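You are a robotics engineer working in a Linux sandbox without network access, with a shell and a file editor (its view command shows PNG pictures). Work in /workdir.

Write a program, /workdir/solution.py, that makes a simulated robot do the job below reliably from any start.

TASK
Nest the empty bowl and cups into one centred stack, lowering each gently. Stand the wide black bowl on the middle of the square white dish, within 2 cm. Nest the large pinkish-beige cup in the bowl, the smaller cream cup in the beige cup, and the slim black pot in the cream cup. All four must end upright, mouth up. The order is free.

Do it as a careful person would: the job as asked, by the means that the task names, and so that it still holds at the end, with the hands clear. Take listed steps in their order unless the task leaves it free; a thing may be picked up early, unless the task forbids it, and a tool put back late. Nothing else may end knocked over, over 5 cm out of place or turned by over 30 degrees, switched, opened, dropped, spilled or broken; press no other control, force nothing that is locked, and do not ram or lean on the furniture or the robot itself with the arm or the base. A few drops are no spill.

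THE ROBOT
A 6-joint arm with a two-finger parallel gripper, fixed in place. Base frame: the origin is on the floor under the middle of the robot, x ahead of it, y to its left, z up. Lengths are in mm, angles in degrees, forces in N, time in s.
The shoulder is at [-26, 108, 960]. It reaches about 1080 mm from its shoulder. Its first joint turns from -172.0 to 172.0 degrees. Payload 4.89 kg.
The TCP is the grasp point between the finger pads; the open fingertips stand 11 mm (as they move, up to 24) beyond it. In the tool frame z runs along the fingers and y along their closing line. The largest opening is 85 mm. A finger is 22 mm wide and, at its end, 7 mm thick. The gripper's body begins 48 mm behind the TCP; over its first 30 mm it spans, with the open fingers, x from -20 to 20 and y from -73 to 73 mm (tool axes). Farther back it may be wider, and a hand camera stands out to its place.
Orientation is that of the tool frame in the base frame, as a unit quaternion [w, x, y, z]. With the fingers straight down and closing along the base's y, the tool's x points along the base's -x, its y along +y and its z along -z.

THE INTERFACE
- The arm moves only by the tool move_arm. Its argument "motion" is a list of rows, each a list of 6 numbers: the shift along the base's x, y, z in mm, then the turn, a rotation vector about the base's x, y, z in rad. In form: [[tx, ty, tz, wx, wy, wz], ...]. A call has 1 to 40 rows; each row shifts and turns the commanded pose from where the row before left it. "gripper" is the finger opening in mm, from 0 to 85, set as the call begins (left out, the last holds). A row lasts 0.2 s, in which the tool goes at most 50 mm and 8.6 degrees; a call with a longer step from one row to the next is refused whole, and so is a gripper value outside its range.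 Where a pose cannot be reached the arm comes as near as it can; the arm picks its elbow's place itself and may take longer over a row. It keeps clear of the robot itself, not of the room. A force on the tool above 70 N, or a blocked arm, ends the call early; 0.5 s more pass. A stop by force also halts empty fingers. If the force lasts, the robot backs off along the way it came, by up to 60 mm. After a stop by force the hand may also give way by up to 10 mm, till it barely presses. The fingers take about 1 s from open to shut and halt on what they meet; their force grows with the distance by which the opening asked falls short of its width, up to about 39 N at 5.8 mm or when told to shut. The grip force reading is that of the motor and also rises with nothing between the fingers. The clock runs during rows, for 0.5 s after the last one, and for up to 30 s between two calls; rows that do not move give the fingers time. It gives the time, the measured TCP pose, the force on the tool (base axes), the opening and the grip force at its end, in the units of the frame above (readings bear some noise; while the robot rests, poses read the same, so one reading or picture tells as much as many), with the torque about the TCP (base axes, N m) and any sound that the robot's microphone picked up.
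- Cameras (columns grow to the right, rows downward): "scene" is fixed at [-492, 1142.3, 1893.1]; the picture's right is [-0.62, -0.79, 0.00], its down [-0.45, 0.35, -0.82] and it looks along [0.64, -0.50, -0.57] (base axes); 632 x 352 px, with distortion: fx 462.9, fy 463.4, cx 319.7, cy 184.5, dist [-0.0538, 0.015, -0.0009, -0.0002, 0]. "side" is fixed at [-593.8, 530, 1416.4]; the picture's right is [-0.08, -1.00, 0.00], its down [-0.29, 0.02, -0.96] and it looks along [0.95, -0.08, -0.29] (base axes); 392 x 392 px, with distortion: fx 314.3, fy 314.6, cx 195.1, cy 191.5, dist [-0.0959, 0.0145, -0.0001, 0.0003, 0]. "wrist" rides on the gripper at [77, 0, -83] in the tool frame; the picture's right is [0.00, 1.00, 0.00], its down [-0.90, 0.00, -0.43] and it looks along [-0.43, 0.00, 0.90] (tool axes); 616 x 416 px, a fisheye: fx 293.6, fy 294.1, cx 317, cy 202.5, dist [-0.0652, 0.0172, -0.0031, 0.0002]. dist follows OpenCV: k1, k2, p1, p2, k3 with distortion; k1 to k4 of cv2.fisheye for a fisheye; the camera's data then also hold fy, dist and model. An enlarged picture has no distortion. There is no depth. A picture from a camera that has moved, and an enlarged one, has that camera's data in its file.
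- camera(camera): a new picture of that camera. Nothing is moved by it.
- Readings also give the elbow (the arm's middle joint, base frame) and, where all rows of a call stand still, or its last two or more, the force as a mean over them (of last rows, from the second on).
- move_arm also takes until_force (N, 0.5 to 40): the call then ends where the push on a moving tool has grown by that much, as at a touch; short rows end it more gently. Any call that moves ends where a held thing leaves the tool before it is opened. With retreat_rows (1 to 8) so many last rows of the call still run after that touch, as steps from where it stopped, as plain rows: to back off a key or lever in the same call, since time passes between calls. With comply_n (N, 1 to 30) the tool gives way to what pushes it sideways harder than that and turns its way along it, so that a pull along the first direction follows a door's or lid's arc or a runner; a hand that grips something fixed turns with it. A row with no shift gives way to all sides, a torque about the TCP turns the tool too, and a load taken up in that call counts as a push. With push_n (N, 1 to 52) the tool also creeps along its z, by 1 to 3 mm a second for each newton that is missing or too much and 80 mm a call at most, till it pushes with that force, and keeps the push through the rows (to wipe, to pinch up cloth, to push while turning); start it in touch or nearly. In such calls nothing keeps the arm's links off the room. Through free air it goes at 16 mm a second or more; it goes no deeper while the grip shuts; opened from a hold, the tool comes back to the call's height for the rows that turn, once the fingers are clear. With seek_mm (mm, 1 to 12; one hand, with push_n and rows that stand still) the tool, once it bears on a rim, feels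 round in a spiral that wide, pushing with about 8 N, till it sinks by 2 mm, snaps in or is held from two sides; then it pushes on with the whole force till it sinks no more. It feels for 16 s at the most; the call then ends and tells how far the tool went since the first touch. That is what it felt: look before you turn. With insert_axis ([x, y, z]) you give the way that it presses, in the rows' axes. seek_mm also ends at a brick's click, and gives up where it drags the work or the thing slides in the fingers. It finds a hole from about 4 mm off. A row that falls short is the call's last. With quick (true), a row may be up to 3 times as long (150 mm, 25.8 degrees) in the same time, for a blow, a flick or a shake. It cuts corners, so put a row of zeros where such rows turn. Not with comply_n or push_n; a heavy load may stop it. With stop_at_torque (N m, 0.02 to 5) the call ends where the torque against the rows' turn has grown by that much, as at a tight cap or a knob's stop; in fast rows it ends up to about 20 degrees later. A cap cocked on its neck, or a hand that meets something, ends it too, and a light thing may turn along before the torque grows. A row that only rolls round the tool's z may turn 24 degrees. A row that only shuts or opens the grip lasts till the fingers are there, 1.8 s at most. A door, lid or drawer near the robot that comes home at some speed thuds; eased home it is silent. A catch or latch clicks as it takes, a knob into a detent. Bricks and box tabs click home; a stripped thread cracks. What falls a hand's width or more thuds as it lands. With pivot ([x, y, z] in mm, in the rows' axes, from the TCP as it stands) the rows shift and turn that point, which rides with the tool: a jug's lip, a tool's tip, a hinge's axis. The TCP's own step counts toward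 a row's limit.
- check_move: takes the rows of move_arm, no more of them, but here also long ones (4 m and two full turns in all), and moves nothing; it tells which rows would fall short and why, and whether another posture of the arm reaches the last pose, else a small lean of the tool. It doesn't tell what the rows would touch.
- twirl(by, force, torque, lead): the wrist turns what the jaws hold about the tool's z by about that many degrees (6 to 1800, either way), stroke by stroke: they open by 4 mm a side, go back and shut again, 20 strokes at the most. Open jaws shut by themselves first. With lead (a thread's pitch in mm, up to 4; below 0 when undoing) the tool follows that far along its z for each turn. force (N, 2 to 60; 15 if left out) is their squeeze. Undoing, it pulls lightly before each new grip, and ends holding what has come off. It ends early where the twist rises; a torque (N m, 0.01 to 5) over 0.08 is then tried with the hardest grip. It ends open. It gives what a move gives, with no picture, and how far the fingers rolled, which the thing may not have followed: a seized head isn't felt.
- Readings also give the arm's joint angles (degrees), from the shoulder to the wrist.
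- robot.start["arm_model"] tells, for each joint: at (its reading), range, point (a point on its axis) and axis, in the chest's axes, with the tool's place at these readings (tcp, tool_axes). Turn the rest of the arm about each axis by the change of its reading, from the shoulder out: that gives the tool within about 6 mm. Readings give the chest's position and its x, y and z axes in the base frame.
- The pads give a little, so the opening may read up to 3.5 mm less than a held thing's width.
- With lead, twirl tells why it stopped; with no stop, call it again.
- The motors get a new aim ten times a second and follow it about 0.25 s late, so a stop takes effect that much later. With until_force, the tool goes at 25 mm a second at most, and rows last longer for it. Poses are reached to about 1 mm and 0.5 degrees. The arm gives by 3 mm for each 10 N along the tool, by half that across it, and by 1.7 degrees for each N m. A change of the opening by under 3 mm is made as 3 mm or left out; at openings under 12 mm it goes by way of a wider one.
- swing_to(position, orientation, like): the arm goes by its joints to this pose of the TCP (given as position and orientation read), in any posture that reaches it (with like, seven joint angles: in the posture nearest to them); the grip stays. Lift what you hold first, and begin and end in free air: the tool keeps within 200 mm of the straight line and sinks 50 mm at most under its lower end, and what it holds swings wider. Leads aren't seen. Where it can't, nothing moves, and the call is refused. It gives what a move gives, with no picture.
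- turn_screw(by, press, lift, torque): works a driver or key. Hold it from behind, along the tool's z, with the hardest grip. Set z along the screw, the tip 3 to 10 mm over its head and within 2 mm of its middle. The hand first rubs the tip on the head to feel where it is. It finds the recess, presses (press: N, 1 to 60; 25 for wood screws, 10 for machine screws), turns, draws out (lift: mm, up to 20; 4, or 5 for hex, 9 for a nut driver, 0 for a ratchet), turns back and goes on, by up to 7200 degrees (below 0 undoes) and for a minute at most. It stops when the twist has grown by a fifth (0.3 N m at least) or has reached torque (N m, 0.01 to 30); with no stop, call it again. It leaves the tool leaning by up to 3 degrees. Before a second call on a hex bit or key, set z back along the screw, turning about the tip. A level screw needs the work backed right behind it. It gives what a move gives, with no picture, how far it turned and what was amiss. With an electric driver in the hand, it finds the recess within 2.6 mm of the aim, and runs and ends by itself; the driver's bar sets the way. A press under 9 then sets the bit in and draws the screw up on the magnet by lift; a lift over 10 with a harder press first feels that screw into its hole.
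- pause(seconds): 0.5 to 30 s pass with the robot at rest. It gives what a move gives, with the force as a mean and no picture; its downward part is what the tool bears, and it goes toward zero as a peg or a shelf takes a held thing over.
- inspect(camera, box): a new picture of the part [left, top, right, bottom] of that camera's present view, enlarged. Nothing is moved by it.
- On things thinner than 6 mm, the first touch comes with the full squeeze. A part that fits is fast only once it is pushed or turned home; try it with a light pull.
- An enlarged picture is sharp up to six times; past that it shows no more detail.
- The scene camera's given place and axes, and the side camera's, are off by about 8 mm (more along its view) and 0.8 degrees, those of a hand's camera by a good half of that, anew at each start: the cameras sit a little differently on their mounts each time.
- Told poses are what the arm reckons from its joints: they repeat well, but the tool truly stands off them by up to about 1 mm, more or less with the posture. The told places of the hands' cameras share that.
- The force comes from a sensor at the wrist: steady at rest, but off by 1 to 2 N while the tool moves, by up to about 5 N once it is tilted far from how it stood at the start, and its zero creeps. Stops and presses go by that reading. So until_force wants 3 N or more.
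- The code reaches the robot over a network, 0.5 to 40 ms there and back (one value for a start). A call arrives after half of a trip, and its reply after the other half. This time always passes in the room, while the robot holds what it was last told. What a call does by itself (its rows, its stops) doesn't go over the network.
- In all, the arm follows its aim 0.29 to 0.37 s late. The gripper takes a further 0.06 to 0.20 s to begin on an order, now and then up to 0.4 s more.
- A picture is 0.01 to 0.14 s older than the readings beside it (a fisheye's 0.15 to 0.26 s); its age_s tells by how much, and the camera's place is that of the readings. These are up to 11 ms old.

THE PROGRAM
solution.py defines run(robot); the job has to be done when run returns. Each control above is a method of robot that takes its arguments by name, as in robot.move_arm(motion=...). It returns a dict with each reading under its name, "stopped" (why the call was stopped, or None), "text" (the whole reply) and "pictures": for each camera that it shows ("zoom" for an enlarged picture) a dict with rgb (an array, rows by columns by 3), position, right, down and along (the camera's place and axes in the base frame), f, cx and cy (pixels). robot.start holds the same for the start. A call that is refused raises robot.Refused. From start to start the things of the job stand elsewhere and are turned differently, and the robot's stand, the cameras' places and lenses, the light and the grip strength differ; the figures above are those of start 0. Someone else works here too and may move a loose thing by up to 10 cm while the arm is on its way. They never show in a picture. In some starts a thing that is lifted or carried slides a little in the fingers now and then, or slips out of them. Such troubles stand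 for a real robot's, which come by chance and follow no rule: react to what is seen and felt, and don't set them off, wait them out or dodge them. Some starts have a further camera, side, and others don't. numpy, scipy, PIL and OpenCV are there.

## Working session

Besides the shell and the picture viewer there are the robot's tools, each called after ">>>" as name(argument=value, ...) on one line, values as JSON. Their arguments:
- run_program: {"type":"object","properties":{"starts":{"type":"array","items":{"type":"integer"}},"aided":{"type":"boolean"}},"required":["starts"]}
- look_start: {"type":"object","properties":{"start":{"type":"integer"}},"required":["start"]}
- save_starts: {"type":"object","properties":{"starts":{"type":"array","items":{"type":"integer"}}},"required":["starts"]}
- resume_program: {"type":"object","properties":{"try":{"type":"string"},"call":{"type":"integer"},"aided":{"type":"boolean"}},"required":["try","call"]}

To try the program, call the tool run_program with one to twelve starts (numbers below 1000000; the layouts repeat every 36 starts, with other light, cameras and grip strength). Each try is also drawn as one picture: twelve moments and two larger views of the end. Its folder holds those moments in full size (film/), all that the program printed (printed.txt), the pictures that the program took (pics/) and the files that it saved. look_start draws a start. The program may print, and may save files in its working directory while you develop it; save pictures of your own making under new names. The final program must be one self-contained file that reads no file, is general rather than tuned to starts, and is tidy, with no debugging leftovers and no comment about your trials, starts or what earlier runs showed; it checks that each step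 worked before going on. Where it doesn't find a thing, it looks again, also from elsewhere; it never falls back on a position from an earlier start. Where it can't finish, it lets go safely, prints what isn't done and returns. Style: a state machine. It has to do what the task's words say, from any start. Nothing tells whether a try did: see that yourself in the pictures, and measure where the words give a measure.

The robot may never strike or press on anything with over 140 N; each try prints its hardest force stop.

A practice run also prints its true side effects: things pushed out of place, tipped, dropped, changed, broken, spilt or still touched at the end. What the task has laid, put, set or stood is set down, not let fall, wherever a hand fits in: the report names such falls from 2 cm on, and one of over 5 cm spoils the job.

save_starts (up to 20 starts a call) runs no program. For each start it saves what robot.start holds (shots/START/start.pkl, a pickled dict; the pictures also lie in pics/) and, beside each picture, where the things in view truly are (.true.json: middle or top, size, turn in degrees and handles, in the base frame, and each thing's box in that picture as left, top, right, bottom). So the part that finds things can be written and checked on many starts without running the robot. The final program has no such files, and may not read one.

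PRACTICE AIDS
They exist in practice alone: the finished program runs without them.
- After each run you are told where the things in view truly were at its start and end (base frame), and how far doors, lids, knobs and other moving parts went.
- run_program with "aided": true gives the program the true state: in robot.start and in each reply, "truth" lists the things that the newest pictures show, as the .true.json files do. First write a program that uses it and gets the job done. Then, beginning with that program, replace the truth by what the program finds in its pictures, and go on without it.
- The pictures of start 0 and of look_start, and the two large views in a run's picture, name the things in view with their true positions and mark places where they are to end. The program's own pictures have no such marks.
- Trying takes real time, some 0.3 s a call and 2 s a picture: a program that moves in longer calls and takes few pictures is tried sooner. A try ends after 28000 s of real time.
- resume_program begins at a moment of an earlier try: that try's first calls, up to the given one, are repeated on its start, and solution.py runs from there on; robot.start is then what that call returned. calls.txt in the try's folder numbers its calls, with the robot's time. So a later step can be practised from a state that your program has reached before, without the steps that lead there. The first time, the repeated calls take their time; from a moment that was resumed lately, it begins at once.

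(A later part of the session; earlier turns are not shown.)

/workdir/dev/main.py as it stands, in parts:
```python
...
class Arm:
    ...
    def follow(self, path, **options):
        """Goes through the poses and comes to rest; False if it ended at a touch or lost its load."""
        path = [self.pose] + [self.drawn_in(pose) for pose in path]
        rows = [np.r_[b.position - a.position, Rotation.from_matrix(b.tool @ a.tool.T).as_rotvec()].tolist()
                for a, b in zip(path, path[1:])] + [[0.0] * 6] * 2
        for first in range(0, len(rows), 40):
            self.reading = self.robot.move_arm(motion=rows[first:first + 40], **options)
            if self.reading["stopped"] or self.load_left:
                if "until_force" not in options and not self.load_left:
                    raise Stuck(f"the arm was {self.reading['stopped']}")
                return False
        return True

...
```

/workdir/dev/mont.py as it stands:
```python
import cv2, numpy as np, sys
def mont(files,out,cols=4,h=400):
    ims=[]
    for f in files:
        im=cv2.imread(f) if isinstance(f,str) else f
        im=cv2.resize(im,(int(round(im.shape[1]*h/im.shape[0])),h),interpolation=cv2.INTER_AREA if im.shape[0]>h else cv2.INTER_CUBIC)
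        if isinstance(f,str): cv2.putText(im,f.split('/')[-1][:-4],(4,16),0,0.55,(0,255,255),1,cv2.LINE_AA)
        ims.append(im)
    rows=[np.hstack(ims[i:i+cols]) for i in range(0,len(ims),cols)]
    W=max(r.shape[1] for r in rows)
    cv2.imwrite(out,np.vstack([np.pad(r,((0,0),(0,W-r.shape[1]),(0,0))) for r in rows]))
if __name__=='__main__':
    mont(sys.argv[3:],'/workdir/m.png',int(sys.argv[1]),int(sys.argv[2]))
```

>>> run_program(starts=[134,136,137,138,139,141,142,126,144,127,130,135])

```text
start 134: the program ran to its end; ended at 272 s after 115 calls; force stops 0; side effects: none; picture: runs/018_start134/film.png
truly, at the start (base frame, mm): tint bowl middle [463.0, 535.0, 910.0], turned -89.0 degrees; pill dish middle [483.0, 351.0, 887.0], turned -96.0 degrees; brush cup middle [441.0, 155.0, 928.0], turned -56.0 degrees; dosing cup middle [562.0, -67.0, 918.0], turned -112.0 degrees; brush cup top [441.0, 155.0, 885.0], turned -56.0 degrees; brush pot middle [568.0, 757.0, 930.0], turned -2.0 degrees; dosing cup top [562.0, -67.0, 885.0], turned -112.0 degrees; nail buffer switch middle [698.0, 294.0, 911.0], slid to 0.0 (shut 0.0, open 13.0); heated hair brush middle [698.0, 70.0, 901.0], turned -90.0 degrees; nail buffer middle [698.0, 323.0, 893.0], turned -90.0 degrees; heat mat middle [698.0, 70.0, 881.0], turned -90.0 degrees; heated hair brush switch middle [698.0, -21.0, 916.0], slid to -0.0 (shut 0.0, open 13.0)
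truly, at the end (base frame, mm): tint bowl middle [483.0, 351.0, 914.0], turned -102.0 degrees; pill dish middle [483.0, 351.0, 887.0], turned -96.0 degrees; brush cup middle [484.0, 350.0, 937.0], turned -68.0 degrees; tint bowl top [483.0, 351.0, 889.0], turned -102.0 degrees; dosing cup middle [484.0, 349.0, 932.0], turned -98.0 degrees; brush cup top [484.0, 350.0, 894.0], turned -68.0 degrees; brush pot middle [485.0, 348.0, 949.0], turned -48.0 degrees; dosing cup top [484.0, 349.0, 899.0], turned -98.0 degrees; felt bit middle [698.0, 412.0, 893.0], turned to -0.0 degrees (shut 0.0, open 360.0); press-on nail holder middle [678.0, 530.0, 894.0], turned -90.0 degrees; nail buffer switch middle [698.0, 294.0, 911.0], slid to 0.0 (shut 0.0, open 13.0); nail buffer middle [698.0, 323.0, 893.0], turned -90.0 degrees; nail lamp start button middle [693.0, 665.0, 968.0], slid to -0.0 (shut 0.0, open 3.0); press-on nail holder middle [733.0, 530.0, 894.0], turned -90.0 degrees; make-up mirror head middle [928.0, 430.0, 1090.0], turned to 0.0 degrees (shut 0.0, open 30.0); powder compact lid middle [803.0, 280.0, 895.0], turned to -0.0 degrees (shut 0.0, open 125.0)
truly, parts that move: nail buffer switch slides from 0 (shut) to 13 (open) mm: 0 at the start, 0 to 0 on the way, 0 at the end; heated hair brush switch slides from 0 (shut) to 13 (open) mm: -0 at the start, -0 to -0 on the way, -0 at the end; felt bit turns from 0 (shut) to 360 (open) degrees: -0 at the start, -0 to -0 on the way, -0 at the end; nail lamp start button slides from 0 (shut) to 3 (open) mm: -0 at the start, -0 to -0 on the way, -0 at the end; powder compact lid turns from 0 (shut) to 125 (open) degrees: -0 at the start, -0 to -0 on the way, -0 at the end; brush washer start button slides from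 0 (shut) to 3 (open) mm: -0 at the start, -0 to -0 on the way, -0 at the end; hair dryer switch slides from 0 (shut) to 13 (open) mm: 0 at the start, 0 to 0 on the way, 0 at the end; safety outlet test button slides from 0 (shut) to 3 (open) mm: -0 at the start, -0 to -0 on the way, -0 at the end
The black bowl stands 1.1 mm from the middle of the white dish
The beige cup stands 1.0 mm from the middle of the black bowl
The cream cup stands 0.8 mm from the middle of the beige cup
The black pot stands 0.9 mm from the middle of the cream cup
Done: the bowl, both cups and the pot are nested on the dish

start 136: the program ran to its end; ended at 263 s after 122 calls; force stops 0; side effects: none; picture: runs/018_start136/film.png
truly, at the start (base frame, mm): tint bowl middle [545.0, 682.0, 910.0], turned -134.0 degrees; pill dish middle [479.0, 302.0, 887.0], turned -49.0 degrees; brush cup middle [622.0, 224.0, 928.0], turned 71.0 degrees; tint bowl top [545.0, 682.0, 885.0], turned -134.0 degrees; dosing cup middle [452.0, 129.0, 918.0], turned 165.0 degrees; brush cup top [622.0, 224.0, 885.0], turned 71.0 degrees; brush pot middle [448.0, 798.0, 930.0], turned 34.0 degrees; dosing cup top [452.0, 129.0, 885.0], turned 165.0 degrees; heated hair brush switch middle [698.0, -71.0, 916.0], slid to -0.0 (shut 0.0, open 13.0); heated hair brush middle [698.0, 20.0, 901.0], turned -90.0 degrees; heat mat middle [698.0, 20.0, 881.0], turned -90.0 degrees
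truly, at the end (base frame, mm): tint bowl middle [480.0, 303.0, 914.0], turned -138.0 degrees; pill dish middle [479.0, 302.0, 887.0], turned -49.0 degrees; brush cup middle [480.0, 303.0, 937.0], turned 73.0 degrees; tint bowl top [480.0, 303.0, 889.0], turned -138.0 degrees; dosing cup middle [481.0, 302.0, 932.0], turned 168.0 degrees; brush cup top [480.0, 303.0, 894.0], turned 73.0 degrees; brush pot middle [482.0, 301.0, 949.0], turned 7.0 degrees; dosing cup top [481.0, 302.0, 899.0], turned 168.0 degrees; felt bit middle [698.0, 362.0, 893.0], turned to -0.0 degrees (shut 0.0, open 360.0); press-on nail holder middle [678.0, 480.0, 894.0], turned -90.0 degrees; nail buffer switch middle [698.0, 244.0, 911.0], slid to 0.0 (shut 0.0, open 13.0); nail buffer middle [698.0, 273.0, 893.0], turned -90.0 degrees; nail lamp start button middle [693.0, 615.0, 968.0], slid to -0.0 (shut 0.0, open 3.0); press-on nail holder middle [733.0, 480.0, 894.0], turned -90.0 degrees; make-up mirror head middle [928.0, 380.0, 1090.0], turned to 0.0 degrees (shut 0.0, open 30.0); powder compact lid middle [803.0, 230.0, 895.0], turned to -0.0 degrees (shut 0.0, open 125.0)
truly, parts that move: heated hair brush switch slides from 0 (shut) to 13 (open) mm: -0 at the start, -0 to -0 on the way, -0 at the end; safety outlet test button slides from 0 (shut) to 3 (open) mm: -0 at the start, -0 to -0 on the way, -0 at the end; safety outlet reset button slides from 0 (shut) to 3 (open) mm: -0 at the start, -0 to -0 on the way, -0 at the end; hair dryer switch slides from 0 (shut) to 13 (open) mm: 0 at the start, 0 to 0 on the way, 0 at the end; brush washer start button slides from 0 (shut) to 3 (open) mm: -0 at the start, -0 to -0 on the way, -0 at the end; nail buffer switch slides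 from 0 (shut) to 13 (open) mm: 0 at the start, 0 to 0 on the way, 0 at the end; powder compact lid turns from 0 (shut) to 125 (open) degrees: -0 at the start, -0 to -0 on the way, -0 at the end; felt bit turns from 0 (shut) to 360 (open) degrees: -0 at the start, -0 to -0 on the way, -0 at the end
The black bowl is not as it was last seen; coming in anew
The black bowl stands 0.8 mm from the middle of the white dish
The beige cup stands 0.2 mm from the middle of the black bowl
The cream cup stands 0.7 mm from the middle of the beige cup
The black pot stands 0.7 mm from the middle of the cream cup
Done: the bowl, both cups and the pot are nested on the dish

start 137: the program ran to its end; ended at 314 s after 133 calls; force stops 0; side effects: none; picture: runs/018_start137/film.png
truly, at the start (base frame, mm): tint bowl middle [479.0, 605.0, 910.0], turned 0.0 degrees; pill dish middle [578.0, 399.0, 887.0], turned -74.0 degrees; brush cup middle [605.0, 245.0, 928.0], turned -124.0 degrees; tint bowl top [479.0, 605.0, 885.0], turned 0.0 degrees; dosing cup middle [506.0, -129.0, 918.0], turned -164.0 degrees; brush cup top [605.0, 245.0, 885.0], turned -124.0 degrees; brush pot middle [480.0, 884.0, 930.0], turned 88.0 degrees; dosing cup top [506.0, -129.0, 885.0], turned -164.0 degrees
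truly, at the end (base frame, mm): tint bowl middle [578.0, 400.0, 914.0], turned -19.0 degrees; pill dish middle [578.0, 399.0, 887.0], turned -74.0 degrees; brush cup middle [579.0, 400.0, 937.0], turned -126.0 degrees; tint bowl top [578.0, 400.0, 889.0], turned -19.0 degrees; dosing cup middle [579.0, 399.0, 932.0], turned -154.0 degrees; brush cup top [579.0, 400.0, 894.0], turned -126.0 degrees; brush pot middle [580.0, 400.0, 949.0], turned 46.0 degrees; dosing cup top [579.0, 399.0, 899.0], turned -154.0 degrees; nail lamp start button middle [693.0, 615.0, 968.0], slid to -0.0 (shut 0.0, open 3.0); press-on nail holder middle [678.0, 480.0, 894.0], turned -90.0 degrees; press-on nail holder middle [733.0, 480.0, 894.0], turned -90.0 degrees; felt bit middle [698.0, 362.0, 893.0], turned to -0.0 degrees (shut 0.0, open 360.0); make-up mirror head middle [928.0, 380.0, 1090.0], turned to 0.0 degrees (shut 0.0, open 30.0); nail lamp middle [723.0, 660.0, 922.0], turned -90.0 degrees; nail buffer middle [698.0, 273.0, 893.0], turned -90.0 degrees; nail buffer switch middle [698.0, 244.0, 911.0], slid to 0.0 (shut 0.0, open 13.0)
truly, parts that move: nail lamp start button slides from 0 (shut) to 3 (open) mm: -0 at the start, -0 to -0 on the way, -0 at the end; felt bit turns from 0 (shut) to 360 (open) degrees: -0 at the start, -0 to -0 on the way, -0 at the end; nail buffer switch slides from 0 (shut) to 13 (open) mm: 0 at the start, 0 to 0 on the way, 0 at the end; powder compact lid turns from 0 (shut) to 125 (open) degrees: -0 at the start, -0 to -0 on the way, -0 at the end; brush washer start button slides from 0 (shut) to 3 (open) mm: -0 at the start, -0 to -0 on the way, -0 at the end; heated hair brush switch slides from 0 (shut) to 13 (open) mm: -0 at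 the start, -0 to -0 on the way, -0 at the end; hair dryer switch slides from 0 (shut) to 13 (open) mm: 0 at the start, 0 to 0 on the way, 0 at the end; safety outlet reset button slides from 0 (shut) to 3 (open) mm: -0 at the start, -0 to -0 on the way, -0 at the end
The black bowl stands 1.2 mm from the middle of the white dish
The beige cup stands 0.2 mm from the middle of the black bowl
The cream cup has slipped
The cream cup stands 1.0 mm from the middle of the beige cup
The black pot stands 1.6 mm from the middle of the cream cup
Done: the bowl, both cups and the pot are nested on the dish

start 138: the program ran to its end; ended at 308 s after 139 calls; force stops 0; side effects: none; picture: runs/018_start138/film.png
truly, at the start (base frame, mm): tint bowl middle [519.0, 524.0, 910.0], turned 11.0 degrees; pill dish middle [541.0, 313.0, 887.0], turned -9.0 degrees; brush cup middle [533.0, -87.0, 928.0], turned 135.0 degrees; tint bowl top [519.0, 524.0, 885.0], turned 11.0 degrees; dosing cup middle [660.0, -216.0, 918.0], turned -160.0 degrees; brush cup top [533.0, -87.0, 885.0], turned 135.0 degrees; brush pot middle [617.0, 724.0, 930.0], turned 82.0 degrees; dosing cup top [660.0, -216.0, 885.0], turned -160.0 degrees
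truly, at the end (base frame, mm): tint bowl middle [542.0, 314.0, 914.0], turned 5.0 degrees; pill dish middle [541.0, 313.0, 887.0], turned -9.0 degrees; brush cup middle [543.0, 313.0, 937.0], turned 132.0 degrees; tint bowl top [542.0, 314.0, 889.0], turned 5.0 degrees; dosing cup middle [544.0, 313.0, 932.0], turned -152.0 degrees; brush cup top [543.0, 313.0, 894.0], turned 132.0 degrees; brush pot middle [545.0, 312.0, 949.0], turned 39.0 degrees; dosing cup top [544.0, 313.0, 899.0], turned -152.0 degrees; nail lamp start button middle [743.0, 565.0, 968.0], slid to -0.0 (shut 0.0, open 3.0); press-on nail holder middle [728.0, 430.0, 894.0], turned -90.0 degrees; felt bit middle [748.0, 312.0, 893.0], turned to -0.0 degrees (shut 0.0, open 360.0); press-on nail holder middle [783.0, 430.0, 894.0], turned -90.0 degrees; nail buffer switch middle [748.0, 194.0, 911.0], slid to 0.0 (shut 0.0, open 13.0); nail buffer middle [748.0, 223.0, 893.0], turned -90.0 degrees; nail lamp middle [773.0, 610.0, 922.0], turned -90.0 degrees; make-up mirror head middle [978.0, 330.0, 1090.0], turned to 0.0 degrees (shut 0.0, open 30.0)
truly, parts that move: safety outlet test button slides from 0 (shut) to 3 (open) mm: -0 at the start, -0 to -0 on the way, -0 at the end; safety outlet reset button slides from 0 (shut) to 3 (open) mm: -0 at the start, -0 to -0 on the way, -0 at the end; heated hair brush switch slides from 0 (shut) to 13 (open) mm: -0 at the start, -0 to -0 on the way, -0 at the end; nail buffer switch slides from 0 (shut) to 13 (open) mm: 0 at the start, 0 to 0 on the way, 0 at the end; brush washer start button slides from 0 (shut) to 3 (open) mm: -0 at the start, -0 to -0 on the way, -0 at the end; powder compact lid turns from 0 (shut) to 125 (open) degrees: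 -0 at the start, -0 to -0 on the way, -0 at the end; felt bit turns from 0 (shut) to 360 (open) degrees: -0 at the start, -0 to -0 on the way, -0 at the end; nail lamp start button slides from 0 (shut) to 3 (open) mm: -0 at the start, -0 to -0 on the way, -0 at the end
The black bowl is not as it was last seen; coming in anew
The black bowl stands 1.8 mm from the middle of the white dish
The beige cup stands 0.6 mm from the middle of the black bowl
The cream cup stands 0.6 mm from the middle of the beige cup
The black pot has slipped
The black pot stands 1.1 mm from the middle of the cream cup
Done: the bowl, both cups and the pot are nested on the dish

start 139: the program ran to its end; ended at 226 s after 98 calls; force stops 0; side effects: none; picture: runs/018_start139/film.png
truly, at the start (base frame, mm): tint bowl middle [540.0, 510.0, 910.0], turned -170.0 degrees; pill dish middle [543.0, 368.0, 887.0], turned 85.0 degrees; brush cup middle [515.0, 167.0, 928.0], turned 23.0 degrees; tint bowl top [540.0, 510.0, 885.0], turned -170.0 degrees; dosing cup middle [504.0, -188.0, 918.0], turned -4.0 degrees; brush cup top [515.0, 167.0, 885.0], turned 23.0 degrees; brush pot middle [500.0, 690.0, 930.0], turned -56.0 degrees; dosing cup top [504.0, -188.0, 885.0], turned -4.0 degrees
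truly, at the end (base frame, mm): tint bowl middle [543.0, 368.0, 914.0], turned -176.0 degrees; pill dish middle [543.0, 368.0, 887.0], turned 85.0 degrees; brush cup middle [544.0, 367.0, 937.0], turned 33.0 degrees; tint bowl top [543.0, 368.0, 889.0], turned -176.0 degrees; dosing cup middle [545.0, 367.0, 932.0], turned 10.0 degrees; brush cup top [544.0, 367.0, 894.0], turned 33.0 degrees; brush pot middle [545.0, 366.0, 949.0], turned -47.0 degrees; dosing cup top [545.0, 367.0, 899.0], turned 10.0 degrees; nail lamp start button middle [743.0, 615.0, 968.0], slid to -0.0 (shut 0.0, open 3.0); press-on nail holder middle [728.0, 480.0, 894.0], turned -90.0 degrees; felt bit middle [748.0, 362.0, 893.0], turned to -0.0 degrees (shut 0.0, open 360.0); press-on nail holder middle [783.0, 480.0, 894.0], turned -90.0 degrees; nail buffer middle [748.0, 273.0, 893.0], turned -90.0 degrees; nail buffer switch middle [748.0, 244.0, 911.0], slid to 0.0 (shut 0.0, open 13.0); nail lamp middle [773.0, 660.0, 922.0], turned -90.0 degrees; make-up mirror head middle [978.0, 380.0, 1090.0], turned to 0.0 degrees (shut 0.0, open 30.0)
truly, parts that move: nail lamp start button slides from 0 (shut) to 3 (open) mm: -0 at the start, -0 to -0 on the way, -0 at the end; felt bit turns from 0 (shut) to 360 (open) degrees: -0 at the start, -0 to -0 on the way, -0 at the end; nail buffer switch slides from 0 (shut) to 13 (open) mm: 0 at the start, 0 to 0 on the way, 0 at the end; powder compact lid turns from 0 (shut) to 125 (open) degrees: -0 at the start, -0 to -0 on the way, -0 at the end; brush washer start button slides from 0 (shut) to 3 (open) mm: -0 at the start, -0 to -0 on the way, -0 at the end; heated hair brush switch slides from 0 (shut) to 13 (open) mm: -0 at the start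, -0 to -0 on the way, -0 at the end; safety outlet reset button slides from 0 (shut) to 3 (open) mm: -0 at the start, -0 to -0 on the way, -0 at the end; safety outlet test button slides from 0 (shut) to 3 (open) mm: -0 at the start, -0 to -0 on the way, -0 at the end
The black bowl stands 0.4 mm from the middle of the white dish
The beige cup stands 1.1 mm from the middle of the black bowl
The cream cup stands 0.0 mm from the middle of the beige cup
The black pot stands 1.3 mm from the middle of the cream cup
Done: the bowl, both cups and the pot are nested on the dish

start 141: the program ran to its end; ended at 245 s after 111 calls; force stops 0; side effects: none; picture: runs/018_start141/film.png
truly, at the start (base frame, mm): tint bowl middle [530.0, 580.0, 910.0], turned 0.0 degrees; pill dish middle [555.0, 443.0, 887.0], turned 115.0 degrees; brush cup middle [539.0, 271.0, 928.0], turned -177.0 degrees; dosing cup middle [492.0, 30.0, 918.0], turned 35.0 degrees; brush cup top [539.0, 271.0, 885.0], turned -177.0 degrees; brush pot middle [536.0, 680.0, 930.0], turned -89.0 degrees; dosing cup top [492.0, 30.0, 885.0], turned 35.0 degrees
truly, at the end (base frame, mm): tint bowl middle [555.0, 443.0, 914.0], turned 6.0 degrees; pill dish middle [555.0, 443.0, 887.0], turned 115.0 degrees; brush cup middle [558.0, 443.0, 937.0], turned 180.0 degrees; tint bowl top [555.0, 443.0, 889.0], turned 6.0 degrees; dosing cup middle [558.0, 443.0, 932.0], turned 28.0 degrees; brush cup top [558.0, 443.0, 894.0], turned 180.0 degrees; brush pot middle [559.0, 443.0, 949.0], turned -86.0 degrees; dosing cup top [558.0, 443.0, 899.0], turned 28.0 degrees; nail lamp start button middle [693.0, 665.0, 968.0], slid to -0.0 (shut 0.0, open 3.0); press-on nail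 holder middle [678.0, 530.0, 894.0], turned -90.0 degrees; press-on nail holder middle [733.0, 530.0, 894.0], turned -90.0 degrees; felt bit middle [698.0, 412.0, 893.0], turned to -0.0 degrees (shut 0.0, open 360.0); nail lamp middle [723.0, 710.0, 922.0], turned -90.0 degrees; make-up mirror head middle [928.0, 430.0, 1090.0], turned to 0.0 degrees (shut 0.0, open 30.0); nail buffer middle [698.0, 323.0, 893.0], turned -90.0 degrees; nail buffer switch middle [698.0, 294.0, 911.0], slid to 0.0 (shut 0.0, open 13.0)
truly, parts that move: felt bit turns from 0 (shut) to 360 (open) degrees: -0 at the start, -0 to -0 on the way, -0 at the end; nail buffer switch slides from 0 (shut) to 13 (open) mm: 0 at the start, 0 to 0 on the way, 0 at the end; nail lamp start button slides from 0 (shut) to 3 (open) mm: -0 at the start, -0 to -0 on the way, -0 at the end; powder compact lid turns from 0 (shut) to 125 (open) degrees: -0 at the start, -0 to -0 on the way, -0 at the end; heated hair brush switch slides from 0 (shut) to 13 (open) mm: -0 at the start, -0 to -0 on the way, -0 at the end; brush washer start button slides from 0 (shut) to 3 (open) mm: -0 at the start, -0 to -0 on the way, -0 at the end; hair dryer switch slides from 0 (shut) to 13 (open) mm: 0 at the start, 0 to 0 on the way, 0 at the end; safety outlet test button slides from 0 (shut) to 3 (open) mm: -0 at the start, -0 to -0 on the way, -0 at the end
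The black bowl stands 1.0 mm from the middle of the white dish
The beige cup stands 1.6 mm from the middle of the black bowl
The cream cup stands 0.8 mm from the middle of the beige cup
The black pot has slid in the fingers; taking it anew
The black pot stands 0.5 mm from the middle of the cream cup
Done: the bowl, both cups and the pot are nested on the dish

start 142: the program ran to its end; ended at 271 s after 116 calls; force stops 0; side effects: none; picture: runs/018_start142/film.png
truly, at the start (base frame, mm): tint bowl middle [483.0, 633.0, 910.0], turned 169.0 degrees; pill dish middle [492.0, 333.0, 887.0], turned -33.0 degrees; brush cup middle [633.0, -42.0, 928.0], turned 140.0 degrees; tint bowl top [483.0, 633.0, 885.0], turned 169.0 degrees; dosing cup middle [604.0, 146.0, 918.0], turned 132.0 degrees; brush cup top [633.0, -42.0, 885.0], turned 140.0 degrees; brush pot middle [488.0, 878.0, 930.0], turned 45.0 degrees; dosing cup top [604.0, 146.0, 885.0], turned 132.0 degrees; heated hair brush switch middle [748.0, -71.0, 916.0], slid to -0.0 (shut 0.0, open 13.0)
truly, at the end (base frame, mm): tint bowl middle [493.0, 333.0, 914.0], turned 152.0 degrees; pill dish middle [492.0, 333.0, 887.0], turned -33.0 degrees; brush cup middle [493.0, 333.0, 937.0], turned 137.0 degrees; tint bowl top [493.0, 333.0, 889.0], turned 152.0 degrees; dosing cup middle [493.0, 333.0, 932.0], turned 138.0 degrees; brush cup top [493.0, 333.0, 894.0], turned 137.0 degrees; brush pot middle [493.0, 332.0, 949.0], turned 5.0 degrees; dosing cup top [493.0, 333.0, 899.0], turned 138.0 degrees; press-on nail holder middle [728.0, 480.0, 894.0], turned -90.0 degrees; felt bit middle [748.0, 362.0, 893.0], turned to -0.0 degrees (shut 0.0, open 360.0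); nail lamp start button middle [743.0, 615.0, 968.0], slid to -0.0 (shut 0.0, open 3.0); nail buffer switch middle [748.0, 244.0, 911.0], slid to 0.0 (shut 0.0, open 13.0); nail buffer middle [748.0, 273.0, 893.0], turned -90.0 degrees; press-on nail holder middle [783.0, 480.0, 894.0], turned -90.0 degrees; nail lamp middle [773.0, 660.0, 922.0], turned -90.0 degrees
truly, parts that move: heated hair brush switch slides from 0 (shut) to 13 (open) mm: -0 at the start, -0 to -0 on the way, -0 at the end; safety outlet test button slides from 0 (shut) to 3 (open) mm: -0 at the start, -0 to -0 on the way, -0 at the end; safety outlet reset button slides from 0 (shut) to 3 (open) mm: -0 at the start, -0 to -0 on the way, -0 at the end; nail buffer switch slides from 0 (shut) to 13 (open) mm: 0 at the start, 0 to 0 on the way, 0 at the end; powder compact lid turns from 0 (shut) to 125 (open) degrees: -0 at the start, -0 to -0 on the way, -0 at the end; felt bit turns from 0 (shut) to 360 (open) degrees: -0 at the start, -0 to -0 on the way, -0 at the end; nail lamp start button slides from 0 (shut) to 3 (open) mm: -0 at the start, -0 to -0 on the way, -0 at the end; brush washer start button slides from 0 (shut) to 3 (open) mm: -0 at the start, -0 to -0 on the way, -0 at the end
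The black bowl stands 1.3 mm from the middle of the white dish
The beige cup stands 0.2 mm from the middle of the black bowl
The cream cup stands 0.4 mm from the middle of the beige cup
The black pot stands 0.6 mm from the middle of the cream cup
Done: the bowl, both cups and the pot are nested on the dish

start 126: the program ran to its end; ended at 286 s after 114 calls; force stops 0; side effects: none; picture: runs/018_start126/film.png
truly, at the start (base frame, mm): tint bowl middle [943.0, 46.0, 910.0], turned -116.0 degrees; pill dish middle [703.0, 29.0, 887.0], turned 44.0 degrees; brush cup middle [528.0, -212.0, 928.0], turned 51.0 degrees; tint bowl top [943.0, 46.0, 885.0], turned -116.0 degrees; dosing cup middle [314.0, -492.0, 918.0], turned -49.0 degrees; brush cup top [528.0, -212.0, 885.0], turned 51.0 degrees; brush pot middle [1085.0, 155.0, 930.0], turned -71.0 degrees; dosing cup top [314.0, -492.0, 885.0], turned -49.0 degrees
truly, at the end (base frame, mm): tint bowl middle [703.0, 29.0, 914.0], turned -120.0 degrees; pill dish middle [703.0, 28.0, 887.0], turned 44.0 degrees; brush cup middle [705.0, 27.0, 937.0], turned 66.0 degrees; tint bowl top [703.0, 29.0, 889.0], turned -120.0 degrees; dosing cup middle [706.0, 26.0, 932.0], turned -28.0 degrees; brush cup top [705.0, 27.0, 894.0], turned 66.0 degrees; brush pot middle [706.0, 26.0, 949.0], turned -114.0 degrees; dosing cup top [706.0, 26.0, 899.0], turned -28.0 degrees; nail lamp start button middle [960.0, -90.0, 968.0], slid to -0.0 (shut 0.0, open 3.0); nail lamp middle [1013.0, -79.0, 922.0], turned -135.0 degrees; press-on nail holder middle [854.0, -175.0, 894.0], turned -135.0 degrees; nail polish cap middle [1104.0, 49.0, 936.0], turned -108.0 degrees; press-on nail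 holder middle [893.0, -214.0, 894.0], turned -135.0 degrees; nail polish bottle middle [1104.0, 49.0, 905.0], turned -108.0 degrees; nail polish cap middle [1144.0, 73.0, 936.0], turned -117.0 degrees; felt bit middle [785.0, -272.0, 893.0], turned to -0.0 degrees (shut 0.0, open 360.0)
truly, parts that move: heated hair brush switch slides from 0 (shut) to 13 (open) mm: -0 at the start, -0 to -0 on the way, -0 at the end; nail buffer switch slides from 0 (shut) to 13 (open) mm: 0 at the start, 0 to 0 on the way, 0 at the end; felt bit turns from 0 (shut) to 360 (open) degrees: -0 at the start, -0 to -0 on the way, -0 at the end; powder compact lid turns from 0 (shut) to 125 (open) degrees: -0 at the start, -0 to -0 on the way, -0 at the end; nail lamp start button slides from 0 (shut) to 3 (open) mm: -0 at the start, -0 to -0 on the way, -0 at the end; wax warmer dial turns from 0 (shut) to 240 (open) degrees: 0 at the start, 0 to 0 on the way, 0 at the end; top right vanity bench drawer slides from 0 (shut) to 615 (open) mm: 0 at the start, 0 to 0 on the way, 0 at the end; scrub disc turns from 0 (shut) to 360 (open) degrees: -0 at the start, -0 to -0 on the way, -0 at the end
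The black bowl stands 0.8 mm from the middle of the white dish
The beige cup stands 0.4 mm from the middle of the black bowl
The cream cup stands 1.0 mm from the middle of the beige cup
The black pot stands 1.6 mm from the middle of the cream cup
Done: the bowl, both cups and the pot are nested on the dish

start 144: the program ran to its end; ended at 279 s after 127 calls; force stops 0; side effects: none; picture: runs/018_start144/film.png
truly, at the start (base frame, mm): tint bowl middle [549.0, 799.0, 910.0], turned 42.0 degrees; pill dish middle [522.0, 438.0, 887.0], turned 49.0 degrees; brush cup middle [497.0, 244.0, 928.0], turned 72.0 degrees; tint bowl top [549.0, 799.0, 885.0], turned 42.0 degrees; dosing cup middle [429.0, -43.0, 918.0], turned 147.0 degrees; brush cup top [497.0, 244.0, 885.0], turned 72.0 degrees; brush pot middle [494.0, 958.0, 930.0], turned -54.0 degrees; dosing cup top [429.0, -43.0, 885.0], turned 147.0 degrees; heated hair brush switch middle [698.0, -21.0, 916.0], slid to -0.0 (shut 0.0, open 13.0); heated hair brush middle [698.0, 70.0, 901.0], turned -90.0 degrees; wig stand middle [878.0, -100.0, 1048.0], turned -90.0 degrees; heat mat middle [698.0, 70.0, 881.0], turned -90.0 degrees; wig middle [886.0, -100.0, 1121.0], turned -90.0 degrees; comb middle [683.0, -200.0, 883.0], turned -90.0 degrees; nail buffer switch middle [698.0, 294.0, 911.0], slid to 0.0 (shut 0.0, open 13.0)
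truly, at the end (base frame, mm): tint bowl middle [523.0, 438.0, 914.0], turned 23.0 degrees; pill dish middle [522.0, 438.0, 887.0], turned 49.0 degrees; brush cup middle [524.0, 437.0, 937.0], turned 71.0 degrees; tint bowl top [523.0, 438.0, 889.0], turned 23.0 degrees; dosing cup middle [525.0, 437.0, 932.0], turned 151.0 degrees; brush cup top [524.0, 437.0, 894.0], turned 71.0 degrees; brush pot middle [526.0, 436.0, 949.0], turned -107.0 degrees; dosing cup top [525.0, 437.0, 899.0], turned 151.0 degrees; nail lamp start button middle [693.0, 665.0, 968.0], slid to -0.0 (shut 0.0, open 3.0); press-on nail holder middle [678.0, 530.0, 894.0], turned -90.0 degrees; felt bit middle [698.0, 412.0, 893.0], turned to -0.0 degrees (shut 0.0, open 360.0); press-on nail holder middle [733.0, 530.0, 894.0], turned -90.0 degrees; nail lamp middle [723.0, 710.0, 922.0], turned -90.0 degrees; nail buffer middle [698.0, 323.0, 893.0], turned -90.0 degrees; nail buffer switch middle [698.0, 294.0, 911.0], slid to 0.0 (shut 0.0, open 13.0); make-up mirror head middle [928.0, 430.0, 1090.0], turned to 0.0 degrees (shut 0.0, open 30.0)
truly, parts that move: heated hair brush switch slides from 0 (shut) to 13 (open) mm: -0 at the start, -0 to -0 on the way, -0 at the end; nail buffer switch slides from 0 (shut) to 13 (open) mm: 0 at the start, 0 to 0 on the way, 0 at the end; safety outlet test button slides from 0 (shut) to 3 (open) mm: -0 at the start, -0 to -0 on the way, -0 at the end; safety outlet reset button slides from 0 (shut) to 3 (open) mm: -0 at the start, -0 to -0 on the way, -0 at the end; hair dryer switch slides from 0 (shut) to 13 (open) mm: 0 at the start, 0 to 0 on the way, 0 at the end; brush washer start button slides from 0 (shut) to 3 (open) mm: -0 at the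 start, -0 to -0 on the way, -0 at the end; felt bit turns from 0 (shut) to 360 (open) degrees: -0 at the start, -0 to -0 on the way, -0 at the end; powder compact lid turns from 0 (shut) to 125 (open) degrees: -0 at the start, -0 to -0 on the way, -0 at the end
The black bowl is not as it was last seen; coming in anew
The black bowl stands 1.8 mm from the middle of the white dish
The beige cup stands 0.5 mm from the middle of the black bowl
The cream cup stands 0.5 mm from the middle of the beige cup
The black pot stands 1.1 mm from the middle of the cream cup
Done: the bowl, both cups and the pot are nested on the dish

start 127: the program ran to its end; ended at 262 s after 116 calls; force stops 0; side effects: none; picture: runs/018_start127/film.png
truly, at the start (base frame, mm): tint bowl middle [543.0, 526.0, 910.0], turned 69.0 degrees; pill dish middle [501.0, 335.0, 887.0], turned -7.0 degrees; brush cup middle [648.0, 194.0, 928.0], turned 45.0 degrees; tint bowl top [543.0, 526.0, 885.0], turned 69.0 degrees; dosing cup middle [564.0, 29.0, 918.0], turned -55.0 degrees; brush cup top [648.0, 194.0, 885.0], turned 45.0 degrees; brush pot middle [682.0, 827.0, 930.0], turned 19.0 degrees; dosing cup top [564.0, 29.0, 885.0], turned -55.0 degrees
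truly, at the end (base frame, mm): tint bowl middle [503.0, 337.0, 914.0], turned 53.0 degrees; pill dish middle [501.0, 335.0, 887.0], turned -7.0 degrees; brush cup middle [504.0, 336.0, 937.0], turned 31.0 degrees; tint bowl top [503.0, 337.0, 889.0], turned 53.0 degrees; dosing cup middle [504.0, 336.0, 932.0], turned -51.0 degrees; brush cup top [504.0, 336.0, 894.0], turned 31.0 degrees; brush pot middle [505.0, 337.0, 949.0], turned -44.0 degrees; dosing cup top [504.0, 336.0, 899.0], turned -51.0 degrees; press-on nail holder middle [728.0, 480.0, 894.0], turned -90.0 degrees; felt bit middle [748.0, 362.0, 893.0], turned to -0.0 degrees (shut 0.0, open 360.0); nail lamp start button middle [743.0, 615.0, 968.0], slid to -0.0 (shut 0.0, open 3.0); nail buffer switch middle [748.0, 244.0, 911.0], slid to 0.0 (shut 0.0, open 13.0); nail buffer middle [748.0, 273.0, 893.0], turned -90.0 degrees; press-on nail holder middle [783.0, 480.0, 894.0], turned -90.0 degrees; nail lamp middle [773.0, 660.0, 922.0], turned -90.0 degrees; make-up mirror head middle [978.0, 380.0, 1090.0], turned to 0.0 degrees (shut 0.0, open 30.0)
truly, parts that move: safety outlet test button slides from 0 (shut) to 3 (open) mm: -0 at the start, -0 to -0 on the way, -0 at the end; safety outlet reset button slides from 0 (shut) to 3 (open) mm: -0 at the start, -0 to -0 on the way, -0 at the end; heated hair brush switch slides from 0 (shut) to 13 (open) mm: -0 at the start, -0 to -0 on the way, -0 at the end; nail buffer switch slides from 0 (shut) to 13 (open) mm: 0 at the start, 0 to 0 on the way, 0 at the end; powder compact lid turns from 0 (shut) to 125 (open) degrees: -0 at the start, -0 to -0 on the way, -0 at the end; felt bit turns from 0 (shut) to 360 (open) degrees: -0 at the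 start, -0 to -0 on the way, -0 at the end; nail lamp start button slides from 0 (shut) to 3 (open) mm: -0 at the start, -0 to -0 on the way, -0 at the end; brush washer start button slides from 0 (shut) to 3 (open) mm: -0 at the start, -0 to -0 on the way, -0 at the end
The black bowl stands 2.9 mm from the middle of the white dish
The beige cup stands 0.6 mm from the middle of the black bowl
The cream cup stands 0.6 mm from the middle of the beige cup
The black pot stands 1.1 mm from the middle of the cream cup
Done: the bowl, both cups and the pot are nested on the dish

start 130: the program ran to its end; ended at 303 s after 135 calls; force stops 0; side effects: none; picture: runs/018_start130/film.png
truly, at the start (base frame, mm): tint bowl middle [603.0, 660.0, 910.0], turned -118.0 degrees; pill dish middle [596.0, 322.0, 887.0], turned -111.0 degrees; brush cup middle [470.0, 194.0, 928.0], turned 0.0 degrees; tint bowl top [603.0, 660.0, 885.0], turned -118.0 degrees; dosing cup middle [605.0, -99.0, 918.0], turned -139.0 degrees; brush cup top [470.0, 194.0, 885.0], turned 0.0 degrees; brush pot middle [622.0, 784.0, 930.0], turned -118.0 degrees; dosing cup top [605.0, -99.0, 885.0], turned -139.0 degrees; heated hair brush middle [748.0, 20.0, 901.0], turned -90.0 degrees; heat mat middle [748.0, 20.0, 881.0], turned -90.0 degrees
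truly, at the end (base frame, mm): tint bowl middle [596.0, 322.0, 914.0], turned -125.0 degrees; pill dish middle [596.0, 323.0, 887.0], turned -111.0 degrees; brush cup middle [596.0, 312.0, 937.0], turned 3.0 degrees; tint bowl top [596.0, 322.0, 889.0], turned -125.0 degrees; dosing cup middle [596.0, 310.0, 932.0], turned -124.0 degrees; brush cup top [596.0, 312.0, 894.0], turned 3.0 degrees; brush pot middle [597.0, 310.0, 949.0], turned -143.0 degrees; dosing cup top [596.0, 310.0, 899.0], turned -124.0 degrees; felt bit middle [748.0, 362.0, 893.0], turned to -0.0 degrees (shut 0.0, open 360.0); nail buffer switch middle [748.0, 244.0, 911.0], slid to 0.0 (shut 0.0, open 13.0); press-on nail holder middle [728.0, 480.0, 894.0], turned -90.0 degrees; nail buffer middle [748.0, 273.0, 893.0], turned -90.0 degrees; nail lamp start button middle [743.0, 615.0, 968.0], slid to -0.0 (shut 0.0, open 3.0); press-on nail holder middle [783.0, 480.0, 894.0], turned -90.0 degrees; make-up mirror head middle [978.0, 380.0, 1090.0], turned to 0.0 degrees (shut 0.0, open 30.0); powder compact lid middle [853.0, 230.0, 895.0], turned to -0.0 degrees (shut 0.0, open 125.0)
truly, parts that move: safety outlet test button slides from 0 (shut) to 3 (open) mm: -0 at the start, -0 to -0 on the way, -0 at the end; safety outlet reset button slides from 0 (shut) to 3 (open) mm: -0 at the start, -0 to -0 on the way, -0 at the end; heated hair brush switch slides from 0 (shut) to 13 (open) mm: -0 at the start, -0 to -0 on the way, -0 at the end; nail buffer switch slides from 0 (shut) to 13 (open) mm: 0 at the start, 0 to 0 on the way, 0 at the end; powder compact lid turns from 0 (shut) to 125 (open) degrees: -0 at the start, -0 to -0 on the way, -0 at the end; brush washer start button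 slides from 0 (shut) to 3 (open) mm: -0 at the start, -0 to -0 on the way, -0 at the end; felt bit turns from 0 (shut) to 360 (open) degrees: -0 at the start, -0 to -0 on the way, -0 at the end; nail lamp start button slides from 0 (shut) to 3 (open) mm: -0 at the start, -0 to -0 on the way, -0 at the end
The black bowl stands 0.8 mm from the middle of the white dish
The beige cup stands 0.7 mm from the middle of the black bowl
The cream cup stands 0.0 mm from the middle of the beige cup
The black pot may not sit well; seating it anew
The black pot stands 2.5 mm from the middle of the cream cup
Done: the bowl, both cups and the pot are nested on the dish

start 135: the program ran to its end; ended at 227 s after 99 calls; force stops 0; side effects: none; picture: runs/018_start135/film.png
truly, at the start (base frame, mm): tint bowl middle [647.0, 594.0, 910.0], turned -91.0 degrees; pill dish middle [583.0, 380.0, 887.0], turned 2.0 degrees; brush cup middle [500.0, 125.0, 928.0], turned -77.0 degrees; dosing cup middle [553.0, 17.0, 918.0], turned 43.0 degrees; brush cup top [500.0, 125.0, 885.0], turned -77.0 degrees; brush pot middle [561.0, 487.0, 930.0], turned -151.0 degrees; dosing cup top [553.0, 17.0, 885.0], turned 43.0 degrees
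truly, at the end (base frame, mm): tint bowl middle [583.0, 381.0, 914.0], turned -87.0 degrees; pill dish middle [583.0, 380.0, 887.0], turned 2.0 degrees; brush cup middle [584.0, 381.0, 937.0], turned -73.0 degrees; tint bowl top [583.0, 381.0, 889.0], turned -87.0 degrees; dosing cup middle [585.0, 381.0, 932.0], turned 30.0 degrees; brush cup top [584.0, 381.0, 894.0], turned -73.0 degrees; brush pot middle [586.0, 381.0, 949.0], turned -144.0 degrees; dosing cup top [585.0, 381.0, 899.0], turned 30.0 degrees; nail lamp start button middle [743.0, 615.0, 968.0], slid to -0.0 (shut 0.0, open 3.0); press-on nail holder middle [728.0, 480.0, 894.0], turned -90.0 degrees; felt bit middle [748.0, 362.0, 893.0], turned to -0.0 degrees (shut 0.0, open 360.0); press-on nail holder middle [783.0, 480.0, 894.0], turned -90.0 degrees; nail buffer middle [748.0, 273.0, 893.0], turned -90.0 degrees; nail buffer switch middle [748.0, 244.0, 911.0], slid to 0.0 (shut 0.0, open 13.0); nail lamp middle [773.0, 660.0, 922.0], turned -90.0 degrees; make-up mirror head middle [978.0, 380.0, 1090.0], turned to 0.0 degrees (shut 0.0, open 30.0)
truly, parts that move: nail lamp start button slides from 0 (shut) to 3 (open) mm: -0 at the start, -0 to -0 on the way, -0 at the end; felt bit turns from 0 (shut) to 360 (open) degrees: -0 at the start, -0 to -0 on the way, -0 at the end; nail buffer switch slides from 0 (shut) to 13 (open) mm: 0 at the start, 0 to 0 on the way, 0 at the end; powder compact lid turns from 0 (shut) to 125 (open) degrees: -0 at the start, -0 to -0 on the way, -0 at the end; heated hair brush switch slides from 0 (shut) to 13 (open) mm: -0 at the start, -0 to -0 on the way, -0 at the end; brush washer start button slides from 0 (shut) to 3 (open) mm: -0 at the start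, -0 to -0 on the way, -0 at the end; safety outlet test button slides from 0 (shut) to 3 (open) mm: -0 at the start, -0 to -0 on the way, -0 at the end; safety outlet reset button slides from 0 (shut) to 3 (open) mm: -0 at the start, -0 to -0 on the way, -0 at the end
The black bowl stands 0.8 mm from the middle of the white dish
The beige cup stands 0.6 mm from the middle of the black bowl
The cream cup stands 0.9 mm from the middle of the beige cup
The black pot stands 0.9 mm from the middle of the cream cup
Done: the bowl, both cups and the pot are nested on the dish
```

```bash
cd /workdir && sed -n 80,135p runs/018_start130/calls.txt | sed 's/move_arm/m/; s/camera/C/' | tr '\n' ';'; echo; ls runs/018_start130/pics/*_wrist.png | tail -15 | xargs -n1 basename | tr '\n' ' '; python3 dev/mont.py 4 250 $(ls runs/018_start130/pics/*_wrist.png | tail -12)
```

```text
80 188.6 s m;81 188.6 s C;82 192.3 s m;83 194.4 s m;84 196.7 s m;85 196.7 s C;86 200.5 s m;87 209.2 s m;88 213.9 s m;89 213.9 s C;90 219.8 s m;91 222.3 s m;92 224.2 s m;93 226.9 s m;94 228.4 s m;95 230.3 s m;96 230.3 s C;97 232.3 s m;98 232.3 s C;99 234.8 s m;100 236.7 s m;101 239.0 s m;102 239.0 s C;103 242.9 s m;104 249.1 s m;105 249.1 s C;106 251.1 s m;107 256.3 s m;108 258.8 s m;109 260.4 s m;110 262.9 s m;111 265.0 s m;112 265.0 s C;113 266.5 s m;114 266.5 s C;115 268.8 s m;116 268.8 s C;117 270.8 s m;118 270.8 s C;119 273.3 s m;120 275.2 s m;121 277.5 s m;122 277.5 s C;123 280.8 s m;124 282.9 s m;125 282.9 s C;126 285.1 s m;127 290.4 s m;128 292.8 s m;129 294.5 s m;130 297.2 s m;131 299.1 s m;132 299.1 s C;133 300.6 s m;134 300.6 s C;135 302.8 s m;
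103_wrist.png 108_wrist.png 113_wrist.png 121_wrist.png 123_wrist.png 128_wrist.png 132_wrist.png 140_wrist.png 142_wrist.png 144_wrist.png 146_wrist.png 151_wrist.png 154_wrist.png 162_wrist.png 164_wrist.png 
```

View /workdir/m.png

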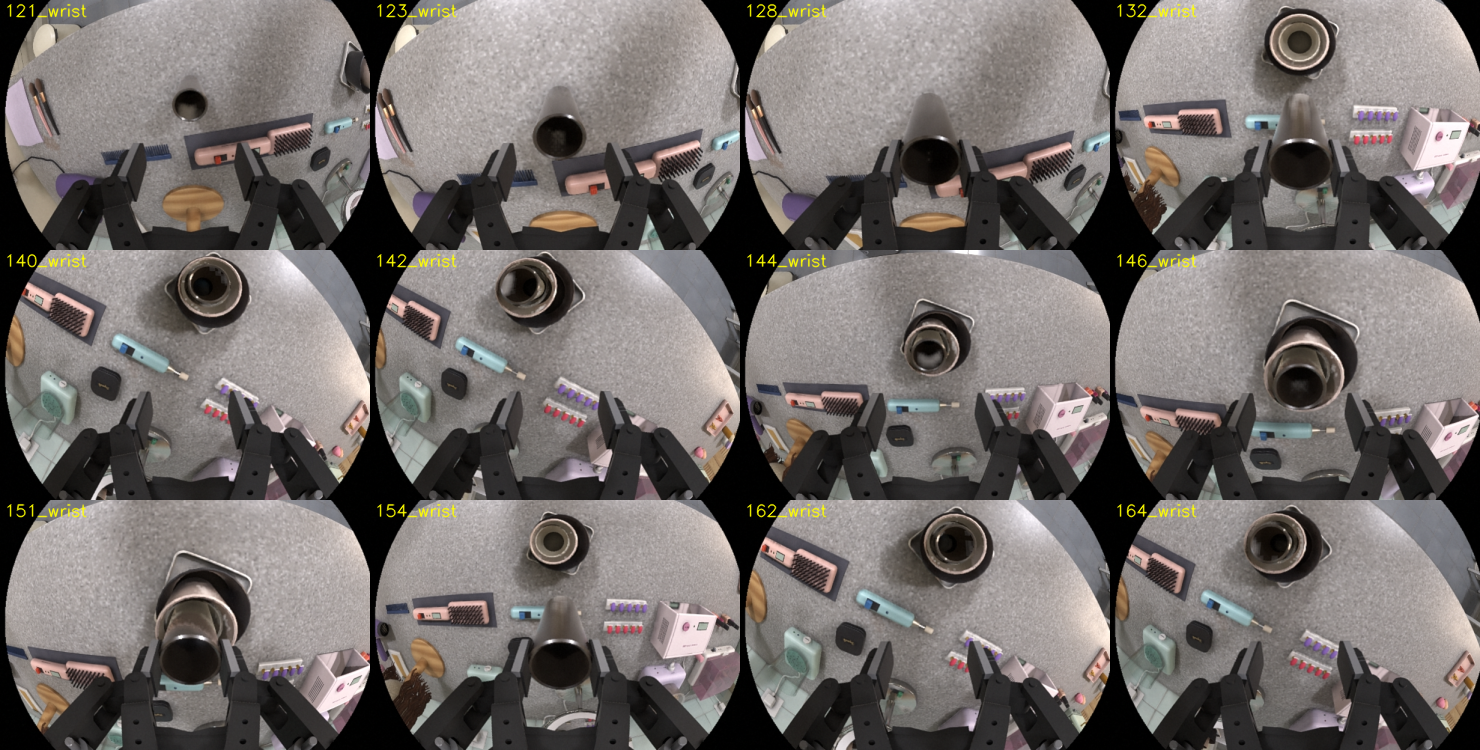

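```bash
cd /workdir && cat > solution.py <<'E'
import numpy as np
def run(robot):
    def show(tag,r):
        c=robot.camera(camera='wrist'); tr=c['truth']; tr=tr.get('things',tr) if isinstance(tr,dict) else tr
        T={t['name']:t for t in tr if 'centre' in t and 'size' in t}
        print(tag,r['position'],'op',r['opening'],'F',r['contact_force'],{n[-3:]+n[0]:(T[n]['centre'],T[n]['tilt']) for n in ('brush cup','dosing cup','brush pot') if n in T})
    Z=[[0.]*6]
    show('start',robot.start)
    show('touch',robot.move_arm(motion=[[0,0,-24/17,0,0,0]]*17+Z*2,until_force=3))
    show('open',robot.move_arm(motion=Z*3,gripper=56.))
    for k in range(3): show('up',robot.move_arm(motion=[[0,0,8.75,0,0,0]]*(1,2,5)[k]+Z*2))
E
```

```text
(no output)
```

>>> resume_program(try="018_start130", call=107, aided=true)

```text
start 130: the program ran to its end; ended at 265 s after 11 calls; force stops 0; side effects: none; picture: runs/019_start130/film.png
truly, at the start (base frame, mm): tint bowl middle [603.0, 660.0, 910.0], turned -118.0 degrees; pill dish middle [596.0, 322.0, 887.0], turned -111.0 degrees; brush cup middle [470.0, 194.0, 928.0], turned 0.0 degrees; tint bowl top [603.0, 660.0, 885.0], turned -118.0 degrees; dosing cup middle [605.0, -99.0, 918.0], turned -139.0 degrees; brush cup top [470.0, 194.0, 885.0], turned 0.0 degrees; brush pot middle [622.0, 784.0, 930.0], turned -118.0 degrees; dosing cup top [605.0, -99.0, 885.0], turned -139.0 degrees; heated hair brush middle [748.0, 20.0, 901.0], turned -90.0 degrees; heat mat middle [748.0, 20.0, 881.0], turned -90.0 degrees
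truly, at the end (base frame, mm): tint bowl middle [596.0, 319.0, 914.0], turned -125.0 degrees; pill dish middle [596.0, 322.0, 887.0], turned -111.0 degrees; brush cup middle [596.0, 310.0, 937.0], turned 1.0 degrees; tint bowl top [596.0, 319.0, 889.0], turned -125.0 degrees; dosing cup middle [595.0, 308.0, 932.0], turned -126.0 degrees; brush cup top [596.0, 310.0, 894.0], turned 1.0 degrees; brush pot middle [596.0, 307.0, 949.0], turned -144.0 degrees; dosing cup top [595.0, 308.0, 899.0], turned -126.0 degrees; nail buffer switch middle [748.0, 244.0, 911.0], slid to 0.0 (shut 0.0, open 13.0); felt bit middle [748.0, 362.0, 893.0], turned to -0.0 degrees (shut 0.0, open 360.0); nail buffer middle [748.0, 273.0, 893.0], turned -90.0 degrees; press-on nail holder middle [728.0, 480.0, 894.0], turned -90.0 degrees; press-on nail holder middle [783.0, 480.0, 894.0], turned -90.0 degrees; powder compact lid middle [853.0, 230.0, 895.0], turned to -0.0 degrees (shut 0.0, open 125.0); powder compact middle [853.0, 230.0, 885.0], turned -82.0 degrees; nail lamp start button middle [743.0, 615.0, 968.0], slid to -0.0 (shut 0.0, open 3.0)
truly, parts that move: safety outlet test button slides from 0 (shut) to 3 (open) mm: -0 at the start, -0 to -0 on the way, -0 at the end; safety outlet reset button slides from 0 (shut) to 3 (open) mm: -0 at the start, -0 to -0 on the way, -0 at the end; nail buffer switch slides from 0 (shut) to 13 (open) mm: 0 at the start, 0 to 0 on the way, 0 at the end; powder compact lid turns from 0 (shut) to 125 (open) degrees: -0 at the start, -0 to -0 on the way, -0 at the end; brush washer start button slides from 0 (shut) to 3 (open) mm: -0 at the start, -0 to -0 on the way, -0 at the end; felt bit turns from 0 (shut) to 360 (open) degrees: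 -0 at the start, -0 to -0 on the way, -0 at the end; nail lamp start button slides from 0 (shut) to 3 (open) mm: -0 at the start, -0 to -0 on the way, -0 at the end; make-up mirror head turns from 0 (shut) to 30 (open) degrees: 0 at the start, 0 to 0 on the way, 0 at the end
start [598.9, 321.3, 1009.7] op 41.1 F [-0.1, 0.5, -0.9] {'cupb': ([597.0, 322.0, 937.0], 0), 'cupd': ([597.0, 322.0, 932.0], 0), 'potb': ([598.0, 321.0, 959.0], 0)}
touch [599.0, 321.5, 1000.6] op 41.1 F [-0.2, 0.0, 0.8] {'cupb': ([597.0, 322.0, 937.0], 0), 'cupd': ([597.0, 322.0, 932.0], 0), 'potb': ([598.0, 322.0, 950.0], 0)}
open [599.3, 321.7, 1000.1] op 57.6 F [-0.7, 0.4, -1.5] {'cupb': ([599.0, 321.0, 937.0], 0), 'cupd': ([599.0, 321.0, 932.0], 0), 'potb': ([600.0, 321.0, 949.0], 0)}
up [599.2, 321.5, 1008.2] op 57.3 F [-0.5, 0.4, -2.9] {'cupb': ([599.0, 322.0, 944.0], 1), 'cupd': ([599.0, 322.0, 939.0], 1), 'potb': ([600.0, 321.0, 957.0], 1)}
up [599.0, 320.8, 1027.1] op 56.7 F [0.0, 0.3, 0.5] {'cupb': ([596.0, 310.0, 937.0], 0), 'cupd': ([595.0, 308.0, 932.0], 0), 'potb': ([596.0, 307.0, 949.0], 0)}
up [598.8, 321.2, 1071.1] op 56.7 F [-1.4, -0.3, -0.3] {'cupb': ([596.0, 310.0, 937.0], 0), 'cupd': ([595.0, 308.0, 932.0], 0), 'potb': ([596.0, 307.0, 949.0], 0)}
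```

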